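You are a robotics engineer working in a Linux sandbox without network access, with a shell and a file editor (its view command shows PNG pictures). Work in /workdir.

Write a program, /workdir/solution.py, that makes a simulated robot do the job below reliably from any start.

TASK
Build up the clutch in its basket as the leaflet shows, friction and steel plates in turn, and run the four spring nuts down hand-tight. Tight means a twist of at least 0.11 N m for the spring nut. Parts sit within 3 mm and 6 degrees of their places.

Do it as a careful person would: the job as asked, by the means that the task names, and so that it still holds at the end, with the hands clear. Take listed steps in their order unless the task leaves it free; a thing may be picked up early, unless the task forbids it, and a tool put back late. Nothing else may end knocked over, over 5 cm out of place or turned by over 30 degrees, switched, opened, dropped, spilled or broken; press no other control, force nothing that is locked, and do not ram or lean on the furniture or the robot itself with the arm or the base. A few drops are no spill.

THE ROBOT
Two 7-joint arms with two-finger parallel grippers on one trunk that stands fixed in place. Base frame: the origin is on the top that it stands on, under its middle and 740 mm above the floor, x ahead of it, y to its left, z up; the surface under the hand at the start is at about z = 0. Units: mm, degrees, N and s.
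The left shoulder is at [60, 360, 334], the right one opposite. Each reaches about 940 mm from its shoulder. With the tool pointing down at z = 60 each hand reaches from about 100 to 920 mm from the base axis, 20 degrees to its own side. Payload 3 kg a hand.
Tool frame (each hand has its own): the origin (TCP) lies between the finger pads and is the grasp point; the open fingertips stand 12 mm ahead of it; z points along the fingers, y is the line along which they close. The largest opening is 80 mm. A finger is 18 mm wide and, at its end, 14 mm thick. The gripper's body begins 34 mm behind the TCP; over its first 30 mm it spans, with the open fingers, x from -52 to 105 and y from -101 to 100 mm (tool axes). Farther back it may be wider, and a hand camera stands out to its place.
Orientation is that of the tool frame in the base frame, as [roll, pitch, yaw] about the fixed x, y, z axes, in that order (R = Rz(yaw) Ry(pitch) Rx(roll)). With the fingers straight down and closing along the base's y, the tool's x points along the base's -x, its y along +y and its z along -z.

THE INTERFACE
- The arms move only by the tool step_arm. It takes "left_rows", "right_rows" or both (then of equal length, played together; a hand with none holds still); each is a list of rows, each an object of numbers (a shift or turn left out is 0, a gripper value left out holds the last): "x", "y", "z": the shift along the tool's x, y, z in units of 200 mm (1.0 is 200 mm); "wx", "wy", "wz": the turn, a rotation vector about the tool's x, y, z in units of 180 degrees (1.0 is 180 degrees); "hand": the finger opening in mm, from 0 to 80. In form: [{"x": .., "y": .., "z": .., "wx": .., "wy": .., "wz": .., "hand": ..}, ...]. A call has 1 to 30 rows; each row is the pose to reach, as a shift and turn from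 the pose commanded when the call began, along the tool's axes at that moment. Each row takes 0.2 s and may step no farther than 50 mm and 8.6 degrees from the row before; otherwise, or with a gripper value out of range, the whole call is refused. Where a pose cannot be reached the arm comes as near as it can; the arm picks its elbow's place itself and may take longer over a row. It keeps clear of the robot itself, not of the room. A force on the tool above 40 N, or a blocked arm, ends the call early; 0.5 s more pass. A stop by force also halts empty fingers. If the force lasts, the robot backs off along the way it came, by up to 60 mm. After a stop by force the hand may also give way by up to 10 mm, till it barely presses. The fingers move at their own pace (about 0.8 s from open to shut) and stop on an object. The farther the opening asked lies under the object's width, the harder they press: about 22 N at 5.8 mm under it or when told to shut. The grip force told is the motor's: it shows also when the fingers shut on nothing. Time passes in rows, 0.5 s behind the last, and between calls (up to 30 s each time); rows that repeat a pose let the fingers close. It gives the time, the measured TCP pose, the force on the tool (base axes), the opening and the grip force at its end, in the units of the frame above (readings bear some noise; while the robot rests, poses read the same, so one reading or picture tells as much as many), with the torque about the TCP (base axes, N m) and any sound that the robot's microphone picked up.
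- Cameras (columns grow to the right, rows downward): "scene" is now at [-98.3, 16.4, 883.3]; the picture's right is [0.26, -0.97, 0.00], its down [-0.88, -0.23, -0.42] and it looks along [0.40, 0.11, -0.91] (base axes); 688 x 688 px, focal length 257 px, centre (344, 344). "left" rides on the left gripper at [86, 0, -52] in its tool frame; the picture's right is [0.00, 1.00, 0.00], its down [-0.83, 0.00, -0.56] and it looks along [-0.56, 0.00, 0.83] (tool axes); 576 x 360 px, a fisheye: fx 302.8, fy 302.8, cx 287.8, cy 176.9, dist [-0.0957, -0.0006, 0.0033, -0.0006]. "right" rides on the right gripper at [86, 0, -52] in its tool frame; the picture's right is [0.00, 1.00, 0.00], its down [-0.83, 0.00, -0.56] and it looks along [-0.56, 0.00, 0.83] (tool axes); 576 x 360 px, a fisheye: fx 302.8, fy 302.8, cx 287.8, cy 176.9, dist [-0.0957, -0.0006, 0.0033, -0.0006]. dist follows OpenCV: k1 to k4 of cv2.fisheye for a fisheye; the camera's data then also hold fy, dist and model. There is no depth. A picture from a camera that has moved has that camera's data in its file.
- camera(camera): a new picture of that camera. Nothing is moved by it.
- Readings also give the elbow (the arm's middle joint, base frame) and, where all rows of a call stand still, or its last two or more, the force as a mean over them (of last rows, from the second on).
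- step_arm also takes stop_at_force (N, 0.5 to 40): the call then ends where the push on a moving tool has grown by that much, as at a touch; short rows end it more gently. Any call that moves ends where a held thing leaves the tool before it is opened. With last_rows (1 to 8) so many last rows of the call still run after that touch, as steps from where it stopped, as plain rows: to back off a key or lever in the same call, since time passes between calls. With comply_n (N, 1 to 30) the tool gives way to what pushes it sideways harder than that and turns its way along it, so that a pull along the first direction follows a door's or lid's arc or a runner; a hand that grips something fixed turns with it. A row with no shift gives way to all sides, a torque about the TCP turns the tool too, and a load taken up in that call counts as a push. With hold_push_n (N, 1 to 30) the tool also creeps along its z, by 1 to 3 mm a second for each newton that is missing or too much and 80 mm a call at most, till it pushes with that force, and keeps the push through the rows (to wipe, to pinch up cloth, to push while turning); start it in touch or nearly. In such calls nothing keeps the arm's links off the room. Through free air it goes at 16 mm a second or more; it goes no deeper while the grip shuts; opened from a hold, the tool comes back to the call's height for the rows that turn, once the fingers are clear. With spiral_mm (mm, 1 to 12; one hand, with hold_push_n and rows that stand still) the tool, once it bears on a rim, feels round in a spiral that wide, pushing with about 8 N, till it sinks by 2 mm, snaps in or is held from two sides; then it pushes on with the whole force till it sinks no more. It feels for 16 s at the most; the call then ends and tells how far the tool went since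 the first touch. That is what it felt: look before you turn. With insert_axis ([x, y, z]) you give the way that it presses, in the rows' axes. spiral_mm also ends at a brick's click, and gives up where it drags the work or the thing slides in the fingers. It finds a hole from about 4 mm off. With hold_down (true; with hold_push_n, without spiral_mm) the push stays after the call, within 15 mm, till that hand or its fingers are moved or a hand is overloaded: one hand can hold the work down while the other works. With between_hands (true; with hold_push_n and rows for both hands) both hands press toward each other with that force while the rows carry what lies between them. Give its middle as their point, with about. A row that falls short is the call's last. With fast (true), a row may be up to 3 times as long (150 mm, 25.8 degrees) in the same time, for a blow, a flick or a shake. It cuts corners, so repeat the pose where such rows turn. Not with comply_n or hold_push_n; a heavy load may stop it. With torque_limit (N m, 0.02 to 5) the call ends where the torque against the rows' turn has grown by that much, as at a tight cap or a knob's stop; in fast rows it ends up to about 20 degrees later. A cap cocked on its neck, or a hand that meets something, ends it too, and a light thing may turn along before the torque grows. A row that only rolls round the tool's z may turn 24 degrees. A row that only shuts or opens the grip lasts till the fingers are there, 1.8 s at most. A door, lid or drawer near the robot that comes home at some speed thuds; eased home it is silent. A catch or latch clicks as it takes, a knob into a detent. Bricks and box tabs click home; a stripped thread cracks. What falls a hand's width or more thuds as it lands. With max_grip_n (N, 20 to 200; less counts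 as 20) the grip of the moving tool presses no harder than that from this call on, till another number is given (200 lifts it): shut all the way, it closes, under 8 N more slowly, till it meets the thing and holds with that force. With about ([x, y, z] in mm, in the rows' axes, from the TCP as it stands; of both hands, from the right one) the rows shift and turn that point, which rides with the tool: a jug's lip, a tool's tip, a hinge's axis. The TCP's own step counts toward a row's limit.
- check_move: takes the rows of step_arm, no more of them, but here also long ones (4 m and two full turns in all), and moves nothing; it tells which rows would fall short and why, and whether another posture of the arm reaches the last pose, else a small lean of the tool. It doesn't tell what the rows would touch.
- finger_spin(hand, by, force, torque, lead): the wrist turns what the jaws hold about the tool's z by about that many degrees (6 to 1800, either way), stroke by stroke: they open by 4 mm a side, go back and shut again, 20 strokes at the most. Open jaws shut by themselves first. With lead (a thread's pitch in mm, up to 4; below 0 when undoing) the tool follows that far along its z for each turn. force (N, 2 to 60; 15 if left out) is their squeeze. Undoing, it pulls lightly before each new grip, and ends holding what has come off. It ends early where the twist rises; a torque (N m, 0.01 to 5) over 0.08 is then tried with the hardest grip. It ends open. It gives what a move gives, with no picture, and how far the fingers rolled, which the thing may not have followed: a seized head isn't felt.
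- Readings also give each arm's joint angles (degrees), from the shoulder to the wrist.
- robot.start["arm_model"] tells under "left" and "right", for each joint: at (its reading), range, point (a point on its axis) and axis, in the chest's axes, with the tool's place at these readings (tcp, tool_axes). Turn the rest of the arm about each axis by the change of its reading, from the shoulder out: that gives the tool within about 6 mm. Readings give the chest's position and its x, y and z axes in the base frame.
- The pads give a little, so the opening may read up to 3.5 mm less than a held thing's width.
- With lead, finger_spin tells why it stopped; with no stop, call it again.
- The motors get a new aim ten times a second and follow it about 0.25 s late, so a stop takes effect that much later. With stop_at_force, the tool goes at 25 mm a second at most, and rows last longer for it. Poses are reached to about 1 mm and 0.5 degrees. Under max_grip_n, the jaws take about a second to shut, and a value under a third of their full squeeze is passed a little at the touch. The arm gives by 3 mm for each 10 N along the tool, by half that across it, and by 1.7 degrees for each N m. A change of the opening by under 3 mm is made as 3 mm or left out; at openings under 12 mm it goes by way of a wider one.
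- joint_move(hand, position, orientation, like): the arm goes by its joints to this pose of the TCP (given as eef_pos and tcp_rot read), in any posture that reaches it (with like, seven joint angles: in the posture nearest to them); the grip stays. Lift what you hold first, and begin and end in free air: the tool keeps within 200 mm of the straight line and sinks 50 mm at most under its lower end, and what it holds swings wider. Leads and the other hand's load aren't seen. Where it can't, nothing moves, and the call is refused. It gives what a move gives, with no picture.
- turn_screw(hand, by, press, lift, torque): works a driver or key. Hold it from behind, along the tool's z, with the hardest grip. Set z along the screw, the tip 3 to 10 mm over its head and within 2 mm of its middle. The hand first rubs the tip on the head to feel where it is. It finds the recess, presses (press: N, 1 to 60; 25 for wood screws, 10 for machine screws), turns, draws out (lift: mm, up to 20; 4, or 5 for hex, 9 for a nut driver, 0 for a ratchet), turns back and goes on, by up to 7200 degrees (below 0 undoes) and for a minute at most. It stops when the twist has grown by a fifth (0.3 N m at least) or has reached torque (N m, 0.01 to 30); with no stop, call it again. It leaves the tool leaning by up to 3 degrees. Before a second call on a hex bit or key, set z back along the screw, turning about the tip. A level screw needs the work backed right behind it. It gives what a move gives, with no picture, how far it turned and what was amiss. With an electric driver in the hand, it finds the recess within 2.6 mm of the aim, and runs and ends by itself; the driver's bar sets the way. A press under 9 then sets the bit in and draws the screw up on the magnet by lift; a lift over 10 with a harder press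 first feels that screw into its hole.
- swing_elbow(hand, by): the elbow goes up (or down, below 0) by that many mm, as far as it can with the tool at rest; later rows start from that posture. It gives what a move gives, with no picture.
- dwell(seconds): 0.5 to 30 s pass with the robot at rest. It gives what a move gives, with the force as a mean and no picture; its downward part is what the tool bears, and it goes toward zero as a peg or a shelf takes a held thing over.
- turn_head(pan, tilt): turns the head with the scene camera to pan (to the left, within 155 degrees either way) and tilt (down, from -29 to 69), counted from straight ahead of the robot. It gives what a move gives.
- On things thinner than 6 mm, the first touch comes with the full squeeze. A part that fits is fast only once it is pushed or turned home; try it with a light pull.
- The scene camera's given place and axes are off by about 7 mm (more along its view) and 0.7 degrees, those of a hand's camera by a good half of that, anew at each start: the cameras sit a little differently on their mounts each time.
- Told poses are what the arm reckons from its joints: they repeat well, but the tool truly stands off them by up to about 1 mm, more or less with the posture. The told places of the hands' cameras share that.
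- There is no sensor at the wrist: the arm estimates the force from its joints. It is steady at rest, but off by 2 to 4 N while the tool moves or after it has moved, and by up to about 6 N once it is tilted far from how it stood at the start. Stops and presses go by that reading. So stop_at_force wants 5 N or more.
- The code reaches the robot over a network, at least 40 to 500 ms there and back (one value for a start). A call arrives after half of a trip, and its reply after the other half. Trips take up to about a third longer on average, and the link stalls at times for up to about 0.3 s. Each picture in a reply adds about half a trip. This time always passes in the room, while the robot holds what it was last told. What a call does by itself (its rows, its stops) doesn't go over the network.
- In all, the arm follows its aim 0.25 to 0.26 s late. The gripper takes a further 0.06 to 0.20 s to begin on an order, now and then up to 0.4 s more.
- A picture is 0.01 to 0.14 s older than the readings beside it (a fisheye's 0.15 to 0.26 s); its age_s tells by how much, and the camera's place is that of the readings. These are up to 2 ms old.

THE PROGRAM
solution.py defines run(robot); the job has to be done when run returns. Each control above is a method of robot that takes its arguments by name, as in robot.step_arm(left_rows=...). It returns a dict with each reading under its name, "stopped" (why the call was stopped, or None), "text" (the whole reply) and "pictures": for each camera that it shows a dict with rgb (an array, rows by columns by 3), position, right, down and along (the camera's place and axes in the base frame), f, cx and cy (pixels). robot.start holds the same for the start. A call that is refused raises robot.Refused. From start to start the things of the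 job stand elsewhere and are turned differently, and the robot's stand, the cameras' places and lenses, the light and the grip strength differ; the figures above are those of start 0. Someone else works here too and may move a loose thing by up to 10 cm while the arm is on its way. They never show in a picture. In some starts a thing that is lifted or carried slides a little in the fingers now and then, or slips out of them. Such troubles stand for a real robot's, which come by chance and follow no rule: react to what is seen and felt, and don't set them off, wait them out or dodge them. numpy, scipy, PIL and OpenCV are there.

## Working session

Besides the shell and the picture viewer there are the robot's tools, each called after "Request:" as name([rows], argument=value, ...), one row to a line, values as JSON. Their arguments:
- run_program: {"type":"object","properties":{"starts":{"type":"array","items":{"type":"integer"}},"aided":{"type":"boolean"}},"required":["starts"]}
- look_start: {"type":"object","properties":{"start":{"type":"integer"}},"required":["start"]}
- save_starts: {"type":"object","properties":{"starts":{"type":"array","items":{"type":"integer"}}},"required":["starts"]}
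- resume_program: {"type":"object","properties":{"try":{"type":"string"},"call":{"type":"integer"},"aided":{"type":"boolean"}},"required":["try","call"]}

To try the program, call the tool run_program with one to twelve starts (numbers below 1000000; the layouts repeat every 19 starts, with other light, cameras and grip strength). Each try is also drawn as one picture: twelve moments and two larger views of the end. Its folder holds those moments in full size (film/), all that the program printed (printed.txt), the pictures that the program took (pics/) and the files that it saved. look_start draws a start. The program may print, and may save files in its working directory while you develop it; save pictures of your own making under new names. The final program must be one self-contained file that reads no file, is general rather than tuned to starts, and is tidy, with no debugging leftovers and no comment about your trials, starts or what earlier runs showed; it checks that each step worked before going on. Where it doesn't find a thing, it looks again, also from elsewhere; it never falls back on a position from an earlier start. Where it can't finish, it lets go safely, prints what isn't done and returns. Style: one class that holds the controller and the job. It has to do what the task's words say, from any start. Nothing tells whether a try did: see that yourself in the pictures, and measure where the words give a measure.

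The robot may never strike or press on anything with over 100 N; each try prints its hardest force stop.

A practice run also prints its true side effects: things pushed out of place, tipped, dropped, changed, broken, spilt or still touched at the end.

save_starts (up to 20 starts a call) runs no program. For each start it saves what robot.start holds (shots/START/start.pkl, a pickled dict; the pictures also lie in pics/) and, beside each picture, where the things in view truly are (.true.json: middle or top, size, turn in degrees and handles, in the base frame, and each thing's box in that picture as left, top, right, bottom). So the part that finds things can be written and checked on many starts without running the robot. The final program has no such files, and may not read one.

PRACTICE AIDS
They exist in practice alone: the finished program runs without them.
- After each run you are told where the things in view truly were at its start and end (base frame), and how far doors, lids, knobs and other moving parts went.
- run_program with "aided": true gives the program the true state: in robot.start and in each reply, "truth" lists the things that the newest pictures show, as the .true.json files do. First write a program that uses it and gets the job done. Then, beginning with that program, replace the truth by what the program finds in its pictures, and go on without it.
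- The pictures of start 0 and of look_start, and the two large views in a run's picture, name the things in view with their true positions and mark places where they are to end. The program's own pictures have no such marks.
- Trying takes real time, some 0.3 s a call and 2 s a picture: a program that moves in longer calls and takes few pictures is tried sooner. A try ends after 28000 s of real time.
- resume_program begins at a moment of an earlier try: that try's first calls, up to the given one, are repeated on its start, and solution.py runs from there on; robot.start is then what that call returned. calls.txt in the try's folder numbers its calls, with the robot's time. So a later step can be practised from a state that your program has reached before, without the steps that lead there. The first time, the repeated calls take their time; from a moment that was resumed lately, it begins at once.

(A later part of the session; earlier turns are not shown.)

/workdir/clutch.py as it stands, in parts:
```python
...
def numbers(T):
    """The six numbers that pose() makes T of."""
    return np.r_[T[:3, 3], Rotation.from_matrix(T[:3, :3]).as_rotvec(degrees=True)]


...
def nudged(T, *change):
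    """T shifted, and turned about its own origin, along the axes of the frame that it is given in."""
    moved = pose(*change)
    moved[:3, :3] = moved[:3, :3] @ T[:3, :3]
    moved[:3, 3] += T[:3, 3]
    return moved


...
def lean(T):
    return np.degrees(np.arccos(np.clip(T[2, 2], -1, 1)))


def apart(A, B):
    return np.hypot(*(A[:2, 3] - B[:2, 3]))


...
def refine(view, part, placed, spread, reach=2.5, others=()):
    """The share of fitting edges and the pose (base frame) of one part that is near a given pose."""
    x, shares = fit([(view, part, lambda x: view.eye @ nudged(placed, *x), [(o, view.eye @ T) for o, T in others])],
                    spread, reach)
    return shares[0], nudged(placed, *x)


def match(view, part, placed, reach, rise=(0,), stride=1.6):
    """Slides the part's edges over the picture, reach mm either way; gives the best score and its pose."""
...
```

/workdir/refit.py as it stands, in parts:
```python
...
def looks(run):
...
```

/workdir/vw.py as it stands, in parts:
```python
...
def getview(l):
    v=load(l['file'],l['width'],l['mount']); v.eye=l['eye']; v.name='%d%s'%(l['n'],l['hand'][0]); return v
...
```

```bash
cd /workdir; awk '/== step 2 hub call 71/,/== step 3 /' runs/025_start25/log.txt | cut -c1-330 | grep -av "  new\|  gone"; echo; grep -a -B14 "leaves\|left the" runs/025_start{21,26,29}/log.txt | grep -a "step_a\|plan\|measure" | cut -c1-260; grep -a -B4 -A8 "spiral\|sank" runs/025_start20/log.txt | cut -c1-400
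```

```text
== step 2 hub call 71 t 153 cpu 21
   park right [ -6.  48.  75. 125. -59.  57.   3.]
   #73 t165 joint_ r [450.0, -449.5, 350.1] F [0.6, -0.5, -0.8] M [-0.02, -0.17, -0.02] w 79.6 0.0   
   plan  -> {pose=<246.6 284.6 47.1 yaw 134.4 tilt 0.0> yaw=134.36 pitch=0 width=62.70 opening=78.00 cost=0.54 hand=right thing={kind=hub pose=<246.64 284.55 37.65 yaw 89.4 lean 0.3 ax -0.00 0.00> share=0.45 range=212.33} aim=fit goal=<283.0 129.0 84.9 yaw 135.3 tilt 0.3>}
   seen view77 {kind=hub pose=<247.31 284.55 37.99 yaw 89.2 lean 0.2 ax -0.00 0.00> share=0.36 range=133.49}
      truth hub [246.0, 285.0, 39.0] 89.0 0
   #79 t178 step_a r [247.5, 284.5, 47.8] F [-0.3, 0.2, 0.0] M [0.01, -0.21, 0.02] w 79.6 0.1   
   lower right -> 0.29
   #80 t180 step_a r [247.4, 284.3, 47.7] F [-0.2, 0.4, 0.1] M [-0.12, -0.06, -0.04] w 62.8 21.6   
   measure_hold  -> <-0.2 0.1 9.6 yaw 44.9 tilt 0.3>
   pick  -> True
   #84 t187 step_a r [282.7, 129.1, 114.2] F [0.1, -0.2, -3.5] M [0.1, 0.02, 0.0] w 62.6 20.8   
   sight view85 moved [ 0.5 -0.3 -0.4  0.  -0.4 -2.8] <282.89 128.90 104.16 yaw 87.5 lean 0.2 ax 0.00 -0.00> [0.18 0.52] site 282.9 129.5 -0.2 0.4
      truth hub [282.0, 130.0, 97.0] 87.0 0
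   #86 t191 step_a r [283.1, 129.7, 92.9] F [0.2, -0.3, -3.2] M [0.16, -0.05, 0.07] w 62.6 20.7  stopped in row 14 (right hand): FORCE 
   lower right -> 9.91
   #87 t193 step_a r [283.2, 129.7, 92.9] F [0.0, -0.5, -3.4] M [0.12, -0.04, 0.04] w 62.6 20.0  stopped in row 6 (right hand): FORCE 
   lower right -> 9.91
   #88 t201 step_a r [281.6, 129.5, 92.0] F [2.1, 1.7, -2.9] M [0.2, -0.22, -0.14] w 62.4 20.1  stopped in row 3 (right hand): it sank and bears again, or is held from two sides; the commanded pose is now the measured one {'the right tool went since the first touch': [-1.5, -0.3, -0.9]}
   #89 t203 step_a r [283.4, 129.6, 114.2] F [0.4, 0.0, -4.2] M [0.0, -0.16, -0.27] w 62.4 20.3   
   sight view90 moved [ 0.7 -1.  -1.1  0.6 -0.1 -2. ] <284.30 128.44 103.04 yaw 88.2 lean 0.7 ax -0.00 -0.01> [0.2  0.52] site 282.9 129.3 -0.2 0.2
      truth hub [283.0, 129.0, 98.0] 88.0 1
   #91 t207 step_a r [281.8, 130.9, 91.6] F [-0.7, 0.0, -3.8] M [0.0, -0.19, -0.17] w 62.4 20.4  stopped in row 15 (right hand): FORCE 
   lower right -> 7.50
   #92 t209 step_a r [281.7, 130.9, 91.3] F [-0.3, -0.2, -4.0] M [0.0, -0.15, -0.14] w 62.4 20.2  stopped in row 7 (right hand): FORCE 
   lower right -> 7.20
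   #93 t215 step_a r [282.7, 129.4, 90.9] F [0.8, 0.9, -4.0] M [0.02, -0.14, -0.11] w 62.0 19.0  stopped in row 3 (right hand): it sank and bears again, or is held from two sides; the commanded pose is now the measured one {'the right tool went since the first touch': [1.0, -1.8, -0.5]}
   #94 t216 step_a r [282.7, 129.6, 98.2] F [0.0, 0.1, -4.2] M [0.15, -0.07, -0.25] w 62.0 19.5  stopped in row 3 (right hand): FORCE 
   sight view95 moved [ 0.3  0.1 -1.8 -0.2 -2.1 -4.5] <284.01 128.51 85.20 yaw 87.2 lean 2.4 ax -0.04 0.00> [0.19 0.51] site 282.8 129.2 -0.1 0.2
      truth hub [282.0, 130.0, 82.0] 87.0 0
   #96 t222 step_a r [282.5, 130.4, 92.2] F [0.8, 0.3, -3.1] M [-0.21, -0.22, -0.01] w 61.6 18.4  stopped in row 23 (right hand): FORCE 
   lower right -> 6.21
   #97 t224 step_a r [282.4, 130.4, 91.8] F [0.3, 0.5, -2.5] M [-0.16, -0.21, -0.02] w 61.6 18.2  stopped in row 7 (right hand): FORCE 
   lower right -> 5.81
   #98 t239 step_a r [283.1, 129.7, 88.3] F [-0.2, 0.9, -2.2] M [-0.05, -0.44, -0.06] w 60.4 20.9  stopped in row 3 (right hand): it sank and bears again, or is held from two sides; the commanded pose is now the measured one {'the right tool went since the first touch': [0.6, -0.7, -3.4]}
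   insert right -> True
   #99 t240 step_a r [283.1, 129.7, 88.4] F [-0.5, 0.2, 0.2] M [-0.1, -0.39, -0.12] w 78.4 0.0   
   sight view102 moved [-0.2  0.3 -0.4 -0.1 -0.2 -3.5] <282.54 129.52 75.03 yaw -3.3 lean 0.2 ax -0.00 0.00> [0.31 0.5 ] site 282.7 129.4 -0.2 0.1
      truth hub [282.0, 130.0, 76.0] 87.0 0
   sits  -> True
== step 3 friction plate call 102 t 244 cpu 22

runs/025_start21/log.txt-   plan  -> {pose=<116.5 -216.2 22.1 yaw 89.9 tilt 47.0> yaw=89.87 pitch=47 width=16 opening=29 cost=18.96 hand=right thing={kind=nut pose=<116.47 -218.72 7.39 yaw -0.1 lean 0.1 ax 0.00 0.00> share=0.68 range=230.12} aim=stand goal=<43
runs/025_start21/log.txt-   #367 t1031 step_a r [115.5, -215.8, 22.5] F [-0.9, 0.6, 0.4] M [0.05, 0.14, 0.02] w 29.2 0.1   
runs/025_start21/log.txt-   #368 t1033 step_a r [115.5, -216.0, 22.3] F [-0.2, 0.8, 0.3] M [0.08, 0.14, 0.04] w 14.9 27.0   
runs/025_start21/log.txt-   measure_hold  -> <-11.06 0.49 13.16 yaw 91.2 lean 131.7 ax 0.75 0.01>
runs/025_start21/log.txt:   #371 t1036 step_a r [221.8, -134.6, 47.2] F [0.2, -0.4, -1.3] M [0.13, 0.01, -0.2] w 0.0 21.0  stopped in row 6 (right hand): the held thing left the tool; the commanded pose is now the measured one 
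runs/025_start26/log.txt-   plan  -> {pose=<129.0 -241.0 24.0 yaw 87.5 tilt 52.0> yaw=447.47 pitch=52 width=15 opening=28 cost=41.03 hand=right thing={kind=nut pose=<128.91 -243.64 7.79 yaw 177.5 lean 89.9 ax -1.00 0.04> share=0.46 range=184.34} aim=lay goal=<
runs/025_start26/log.txt-   #469 t1361 step_a r [129.7, -240.0, 24.6] F [0.7, 1.4, -3.0] M [-0.57, -0.13, 0.04] w 28.4 0.1   
runs/025_start26/log.txt-   #470 t1362 step_a r [129.7, -240.0, 24.5] F [0.6, 1.5, -3.4] M [-0.6, -0.15, 0.05] w 14.4 20.4   
runs/025_start26/log.txt-   measure_hold  -> <-11.32 0.64 12.58 yaw -87.2 lean 90.1 ax -0.05 1.00>
runs/025_start26/log.txt:   #473 t1366 step_a r [232.3, -98.5, 63.1] F [2.2, -0.1, -1.7] M [-0.07, 0.16, 0.19] w 0.0 15.4  stopped in row 10 (right hand): the held thing left the tool; the commanded pose is now the measured one 
runs/025_start29/log.txt-   plan  -> {pose=<134.4 -192.0 29.3 yaw 88.9 tilt 40.0> yaw=88.88 pitch=40 width=17.30 opening=31.00 cost=16.60 hand=right thing={kind=spring pose=<134.38 -194.19 11.80 yaw -1.1 lean 0.2 ax 0.00 0.00> share=0.63 range=212.47} aim=stan
runs/025_start29/log.txt-   #269 t500 step_a r [133.7, -192.3, 28.4] F [3.0, -0.5, 1.7] M [0.18, 0.3, -0.18] w 31.1 0.1   
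runs/025_start29/log.txt-   #270 t501 step_a r [133.7, -192.3, 28.5] F [3.0, -0.4, 2.0] M [0.17, 0.27, -0.18] w 17.0 40.3   
runs/025_start29/log.txt-   measure_hold  -> <-9.51 0.14 14.53 yaw 90.1 lean 139.8 ax 0.64 0.01>
runs/025_start29/log.txt:   #273 t504 step_a r [194.5, -126.0, 66.0] F [2.1, 1.0, 0.3] M [0.02, 0.19, -0.11] w 0.0 30.5  stopped in row 4 (right hand): the held thing left the tool; the commanded pose is now the measured one 
   #435 t1678 step_a r [281.7, 132.1, 122.3] F [0.5, -1.9, 1.5] M [0.12, 0.07, 0.1] w 24.7 27.3  stopped in row 5 (right hand): FORCE 
   lower right -> 13.20
   #436 t1680 step_a r [282.1, 132.1, 122.3] F [1.4, -0.6, 2.1] M [0.11, 0.13, 0.08] w 24.7 27.3  stopped in row 7 (right hand): FORCE 
   lower right -> 13.20
   #437 t1685 step_a r [281.5, 130.0, 111.9] F [0.9, -1.3, 1.3] M [0.17, -0.03, 0.09] w 24.7 26.4  stopped in row 3 (right hand): it sank and bears again, or is held from two sides; the commanded pose is now the measured one {'the right tool went since the first touch': [-0.9, -1.9, -10.3]}
   insert right -> True
   #439 t1687 step_a r [281.5, 130.1, 112.8] F [1.1, -1.1, 0.5] M [0.14, -0.04, 0.04] w 38.9 0.1   
   sight view442 moved [-0.2  0.5 -0.1  0.6 -0.6 -0. ] <281.87 131.13 98.92 yaw -1.1 lean 0.8 ax -0.01 -0.01> [0.32 0.48 0.01 0.34] site 282.4 130.2 -0.2 -0.0 hub 0.1 0.3 -1.6 lifter -0.4 0.7 -1.1
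      truth bearing [282.0, 131.0, 100.0] -75.0 0
   sits  -> True
== step 19 pin call 442 t 1690 cpu 34
   plan  -> {pose=<367.5 -163.7 30.4 yaw 74.7 tilt 0.0> yaw=74.66 pitch=0 width=16 opening=29 cost=13.88 hand=right thing={kind=pin pose=<367.52 -163.71 18.23 yaw -0.3 lean 0.2 ax 0.00 -0.00> share=0.47 range=123.66} aim=fit goal=<281.8 131.2 117.0 yaw 90.1 tilt 0.2>}
   seen view445 {kind=pin pose=<367.40 -163.91 17.98 yaw -0.5 lean 0.0 ax -0.00 -0.00> share=0.48 range=144.48}
```

```bash
cd /workdir; cat vw.py; cat w7.py | head -30; cat dw.py | head -40; cat ed.py; ls runs/025_start25 | head; du -sh runs; df -h . | tail -1
```

```text
from refit import looks
from dw import *
def getview(l):
    v=load(l['file'],l['width'],l['mount']); v.eye=l['eye']; v.name='%d%s'%(l['n'],l['hand'][0]); return v
def crop(v,p,size=320,rad=32,items=()):
    c=project(v,carry(v.eye,p)); d=np.linalg.norm(carry(v.eye,p)); s=size/(2*rad*v.f/d)
    M=np.array([[-s,0,size/2+s*c[0]],[0,-s,size/2+s*c[1]]])
    im=cv2.warpAffine(v.rgb[:,:,::-1].astype(np.float32),M,(size,size),flags=cv2.INTER_CUBIC)
    im=np.clip(im/max(np.percentile(im,99),1)*255,0,255); im=np.ascontiguousarray((255*(im/255)**0.75).astype(np.uint8))
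    for k,(part,T) in enumerate(items):
        for q in dots(v,part,T)@M[:,:2].T+M[:,2]: cv2.circle(im,tuple(np.rint(q*16).astype(int)),12,[(0,255,0),(255,255,0),(255,0,255)][k%3],-1,cv2.LINE_AA,4)
    cv2.putText(im,v.name+' d%d'%d,(4,14),0,0.45,(0,255,255),1); return im
def near(run,p,maxd=300,ns=None):
    out=[]
    for l in looks(run):
        q=carry(l['eye'],p)
        if (ns is None or l['n'] in ns) and np.linalg.norm(q)<maxd and q[2]>0.62*np.linalg.norm(q): out.append(getview(l))
    return out
from vw import *
from u4 import job_for
import copy
j=job_for(0); res={}
for run in sys.argv[1:]:
    LL=looks(run)
    for l,m in zip(LL,LL[1:]+LL[-1:]):
        if l['site'] is None or l['load'] or (len(m['fitted'])==len(l['fitted']) and m is not l): continue
        v=getview(l); h=l['hand']
        for neg in (0,1,2):
            j.set_site(l['site']); j.seen_site={h:l['site']}; j.fitted=copy.deepcopy(m['fitted'] if neg==1 else l['fitted'])
            if len(j.fitted)>len(STEPS) or neg==1 and m is l: continue
            step=STEPS[len(j.fitted)-1]; seat=j.seat(step,j.seen_site[h]@j.support(step).pose)
            if neg==2: seat=nudged(seat,0,0,-4)
            s=j.sight_assembly(v,step.kind,seat,(0.8,0.8,1.5,1.5,1.5,2))
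            res.setdefault((step.kind,neg),[]).append((s.share,s.pose[2,3]-seat[2,3],apart(s.pose,seat),lean(s.pose)))
for k in PARTS:
    for neg in (0,1,2):
        if (k,neg) in res:
            r=np.array(res[k,neg]); print('%-15s'%k,['there','absent','4 high'][neg],len(r),'share',np.percentile(r[:,0],[0,50,100]),'dz',np.percentile(r[:,1],[0,100]).round(1),'off %.1f lean %.1f'%(r[:,2].max(),r[:,3].max()))
"""offline helpers"""
import json,glob,pickle,re,ast,time,sys
try: from clutch import *
except ImportError: from core import *
np.set_printoptions(precision=2,suppress=True,linewidth=170)
MOUNTS=pickle.load(open('/workdir/mounts.pkl','rb'))
def load(f,opening=80,mount=np.zeros(6)):
    d=json.load(open(f[:-4]+'.json')); d['rgb']=cv2.imread(f)[:,:,::-1].copy(); d.pop('hand',None)
    v=prepare(d,CAMERA@pose(*mount),opening); v.hand='left' if 'left' in f else 'right'; v.name=f.split('/')[-1][:-4]; v.eye=inverse(v.told@pose(*mount)); return v
def pics(s,c,cal=True): return [load(f,80,MOUNTS[s,c] if cal else np.zeros(6)) for f in sorted(glob.glob(f'/workdir/runs/014_start{s}/pics/*_{c}.png'))[1:]]
NAMES={'thrust washer':'washer','clutch hub':'hub','lifter plate':'lifter','clutch spring':'spring','release bearing':'bearing','push pin':'pin','spring nut':'nut'}
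TR={}
for l in open('/workdir/all_truth.txt'):
    if l.startswith('START'): s=int(l.split()[1]); TR[s]=[]; continue
    m=re.match(r'\s+([a-z ]+) (\[.*?\]) (\[.*?\]) (\S+) (\d+)',l); TR[s].append((NAMES.get(m[1],m[1]),np.array(ast.literal_eval(m[2])),float(m[4]),int(m[5])))
def dots(view,part,placed,others=()):
    T=view.eye@placed; P,_=edges(part,inverse(T)[:3,3]); P=carry(T,P); return project(view,P[in_sight(view,P,[(o,view.eye@t) for o,t in others])])
def overlay(view,items,size=400,margin=10,others=(),text='',whole=False):
    U=[dots(view,p,T,others) for p,T in items]
    A=np.vstack(U) if sum(map(len,U)) and not whole else np.array([[0,0],[576,360.]]); lo,hi=A.min(0)-margin,A.max(0)+margin; c=(lo+hi)/2; s=size/max(hi-lo)
    H=size*5//8 if whole else size
    M=np.array([[-s,0,size/2+s*c[0]],[0,-s,H/2+s*c[1]]])
    im=view.rgb[:,:,::-1].astype(np.float32); im=cv2.warpAffine(im,M,(size,H),flags=cv2.INTER_CUBIC)
    im=np.clip(im/np.percentile(im,99)*255,0,255); im=np.ascontiguousarray((255*(im/255)**0.75).astype(np.uint8))
    for k,u in enumerate(U):
        for p in u@M[:,:2].T+M[:,2]: cv2.circle(im,tuple(np.rint(p*16).astype(int)),6 if whole else 12,[(0,255,0),(255,255,0),(255,0,255)][k%3],-1,cv2.LINE_AA,4)
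    cv2.putText(im,getattr(view,'name','')+' '+text,(4,14),0,0.45,(0,255,255),1)
    return im
def sheet(ims,cols=3,out='/workdir/v/a.png'):
    ims=list(ims)
    while len(ims)%cols: ims.append(ims[0]*0)
    cv2.imwrite(out,np.vstack([np.hstack(ims[i:i+cols]) for i in range(0,len(ims),cols)]))
def sub(p,*pairs):
    p='/workdir/'+p; s=open(p).read()
    for a,b in zip(pairs[::2],pairs[1::2]):
        if isinstance(a,tuple):
            i=s.index(a[0]); k=s.index(a[1],i); s=s[:i]+b+s[k:]
        else:
            assert s.count(a)==1,(s.count(a),a)
            s=s.replace(a,b)
    open(p,'w').write(s)
calls.txt
film
film.png
job_102.pkl
job_119.pkl
job_136.pkl
job_153.pkl
job_170.pkl
job_189.pkl
job_202.pkl
832M	runs
/dev/vda        252G  2.4G   79G   3% /
```

```bash
cd /workdir; cat > s1.py <<'E'
from vw import *
import sys
# slide refit: real hover views, with the belief offset upward as if the part had slid down
def sight_load(view,part,expected):
    twists=(-6,-3,0,3,6) if part.period else (0,)
    _,T=max((match(view,part,nudged(expected,0,0,0,0,0,twist),1.5,np.arange(-14,1)) for twist in twists),key=lambda m:m[0])
    share,T=refine(view,part,T,(0.7,0.7,1.5,2,2,2),3.5)
    kept=refine(view,part,expected,(0.4,0.3,0.3,0.5,0.5,0.7),3.5)[0]
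    return share,kept,T
res={}
for run in sys.argv[1:]:
    for l in looks(run):
        if not l['load'] or not hasattr(l['load'],'held'): continue
        v=getview(l); k=l['load'].kind; E=l['tool']@l['load'].held
        for d in (0,3,7):
            t=time.process_time(); s,kept,T=sight_load(v,PARTS[k],nudged(E,0,0,d))
            res.setdefault((k,d),[]).append((s,kept,T[2,3]-E[2,3],apart(T,E),lean(T),time.process_time()-t))
            if d==0 and s>kept+0.06: print(run,l['n'],k,'%.2f %.2f'%(s,kept),numbers(T)-numbers(E))
for k in PARTS:
    for d in (0,3,7):
        if (k,d) in res:
            r=np.array(res[k,d]); print('%-15s'%k,d,len(r),'share',np.percentile(r[:,0],[0,50]),'gain',np.percentile(r[:,0]-r[:,1],[0,10,50,100]),'dz',np.percentile(r[:,2],[0,5,95,100]).round(1),'off %.1f lean %.1f t %.2f'%(r[:,3].max(),r[:,4].max(),r[:,5].mean()))
E
python3 s1.py $(cd runs; ls -d 025_*)
```

```text
025_start20 453 pin 0.52 0.45 [ 0.15  1.26 -1.26 -0.27 -0.58  0.01]
025_start25 47 washer 0.40 0.34 [-0.92  1.99 -1.41  0.2   0.33  0.08]
025_start25 85 hub 0.34 0.18 [ 0.3  -0.04 -8.5  -0.34 -0.33 -2.89]
025_start25 90 hub 0.32 0.20 [ 0.48 -0.7  -6.52  1.33 -0.18 -2.13]
025_start25 95 hub 0.26 0.15 [-1.09  0.87 -5.53 -0.41  0.19 -4.76]
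025_start28 212 spring 0.51 0.45 [ 0.45 -1.55 -1.45 -0.04 -0.07  0.11]
025_start28 228 spring 0.49 0.43 [ 0.96 -1.64 -1.14  1.24  0.56  0.03]
025_start30 252 spring 0.48 0.26 [-0.61 -1.   -2.63  5.86 -0.55 -0.07]
hub             0 13 share [0.26 0.33] gain [-0.   -0.    0.    0.16] dz [-8.5 -7.3  1.1  1.1] off 1.6 lean 1.4 t 0.07
hub             3 13 share [0.26 0.33] gain [0.01 0.01 0.04 0.21] dz [-8.5 -7.3  1.1  1.1] off 1.6 lean 1.4 t 0.07
hub             7 13 share [0.26 0.33] gain [0.06 0.09 0.11 0.26] dz [-8.5 -7.3  1.1  1.1] off 1.6 lean 1.4 t 0.07
pressure plate  0 11 share [0.48 0.54] gain [-0. -0. -0.  0.] dz [-0.6 -0.4  0.3  0.4] off 0.9 lean 0.8 t 0.04
pressure plate  3 11 share [0.48 0.54] gain [0.01 0.01 0.01 0.2 ] dz [-0.6 -0.4  0.3  0.4] off 0.9 lean 0.8 t 0.04
pressure plate  7 11 share [0.48 0.54] gain [0.34 0.35 0.38 0.45] dz [-0.6 -0.4  0.3  0.4] off 0.9 lean 0.8 t 0.04
friction plate  0 33 share [0.43 0.49] gain [-0.07 -0.   -0.    0.01] dz [-0.9 -0.6  0.3  0.4] off 0.8 lean 1.6 t 0.03
friction plate  3 33 share [0.43 0.49] gain [-0.01  0.02  0.04  0.16] dz [-0.9 -0.6  0.3  0.4] off 0.8 lean 1.6 t 0.03
friction plate  7 33 share [0.43 0.49] gain [0.31 0.34 0.38 0.43] dz [-0.9 -0.6  0.3  0.4] off 0.8 lean 1.6 t 0.04
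steel plate     0 22 share [0.45 0.53] gain [-0.02 -0.    0.    0.01] dz [-0.8 -0.6  0.2  0.2] off 0.6 lean 1.2 t 0.04
steel plate     3 22 share [0.45 0.53] gain [0.02 0.04 0.06 0.15] dz [-0.8 -0.6  0.2  0.2] off 0.6 lean 1.2 t 0.04
steel plate     7 22 share [0.45 0.53] gain [0.3  0.36 0.4  0.46] dz [-0.8 -0.6  0.2  0.2] off 0.6 lean 1.2 t 0.04
lifter          0 8 share [0.42 0.48] gain [-0.   -0.    0.    0.01] dz [-0.3 -0.1  0.5  0.5] off 1.7 lean 0.6 t 0.04
lifter          3 8 share [0.42 0.48] gain [0.   0.01 0.02 0.37] dz [-0.3 -0.1  0.6  0.6] off 1.7 lean 0.6 t 0.04
lifter          7 8 share [0.42 0.48] gain [0.33 0.34 0.36 0.43] dz [-0.3 -0.1  0.6  0.6] off 1.7 lean 0.6 t 0.04
washer          0 12 share [0.3  0.34] gain [-0.07 -0.05  0.03  0.06] dz [-2.  -1.7 -0.6 -0.4] off 2.9 lean 2.6 t 0.02
washer          3 12 share [0.33 0.34] gain [0.03 0.03 0.05 0.08] dz [-2.  -1.7 -0.4 -0.4] off 2.9 lean 2.6 t 0.01
washer          7 12 share [0.3  0.34] gain [0.14 0.16 0.24 0.34] dz [-2.  -1.7 -0.6 -0.4] off 2.9 lean 2.6 t 0.01
bearing         0 7 share [0.33 0.4 ] gain [-0.05 -0.05  0.01  0.06] dz [-3.3 -2.9 -0.7 -0.7] off 1.7 lean 2.3 t 0.02
bearing         3 7 share [0.33 0.4 ] gain [0.01 0.02 0.06 0.33] dz [-3.3 -2.9 -0.7 -0.7] off 1.7 lean 2.3 t 0.02
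bearing         7 7 share [0.33 0.4 ] gain [0.23 0.23 0.31 0.35] dz [-3.3 -2.9 -0.7 -0.7] off 1.7 lean 2.3 t 0.02
spring          0 42 share [0.42 0.49] gain [-0.06 -0.02  0.01  0.22] dz [-2.6 -1.4  0.1  0.3] off 1.9 lean 6.2 t 0.02
spring          3 42 share [0.42 0.49] gain [0.07 0.1  0.19 0.34] dz [-2.6 -1.4  0.2  0.4] off 1.9 lean 6.2 t 0.01
spring          7 42 share [0.42 0.49] gain [0.22 0.27 0.36 0.43] dz [-2.6 -1.4  0.2  0.4] off 1.9 lean 6.2 t 0.01
pin             0 7 share [0.31 0.49] gain [-0.2  -0.07  0.04  0.06] dz [-14.  -10.2  -0.3  -0.3] off 3.2 lean 3.8 t 0.01
pin             3 7 share [0.45 0.52] gain [0.15 0.16 0.21 0.45] dz [-1.3 -1.2 -0.3 -0.2] off 1.4 lean 1.3 t 0.01
pin             7 7 share [0.45 0.52] gain [0.37 0.4  0.43 0.46] dz [-1.3 -1.2 -0.3 -0.2] off 1.4 lean 1.3 t 0.01
nut             0 30 share [0.24 0.4 ] gain [-0.01 -0.    0.01  0.05] dz [-0.9 -0.9  0.4  0.8] off 1.8 lean 2.2 t 0.01
nut             3 30 share [0.24 0.4 ] gain [-0.01  0.05  0.15  0.37] dz [-0.9 -0.9  0.6  1.7] off 1.8 lean 2.2 t 0.01
nut             7 30 share [0.24 0.4 ] gain [0.18 0.23 0.31 0.4 ] dz [-0.9 -0.9  0.9  1.7] off 1.8 lean 2.2 t 0.01
```

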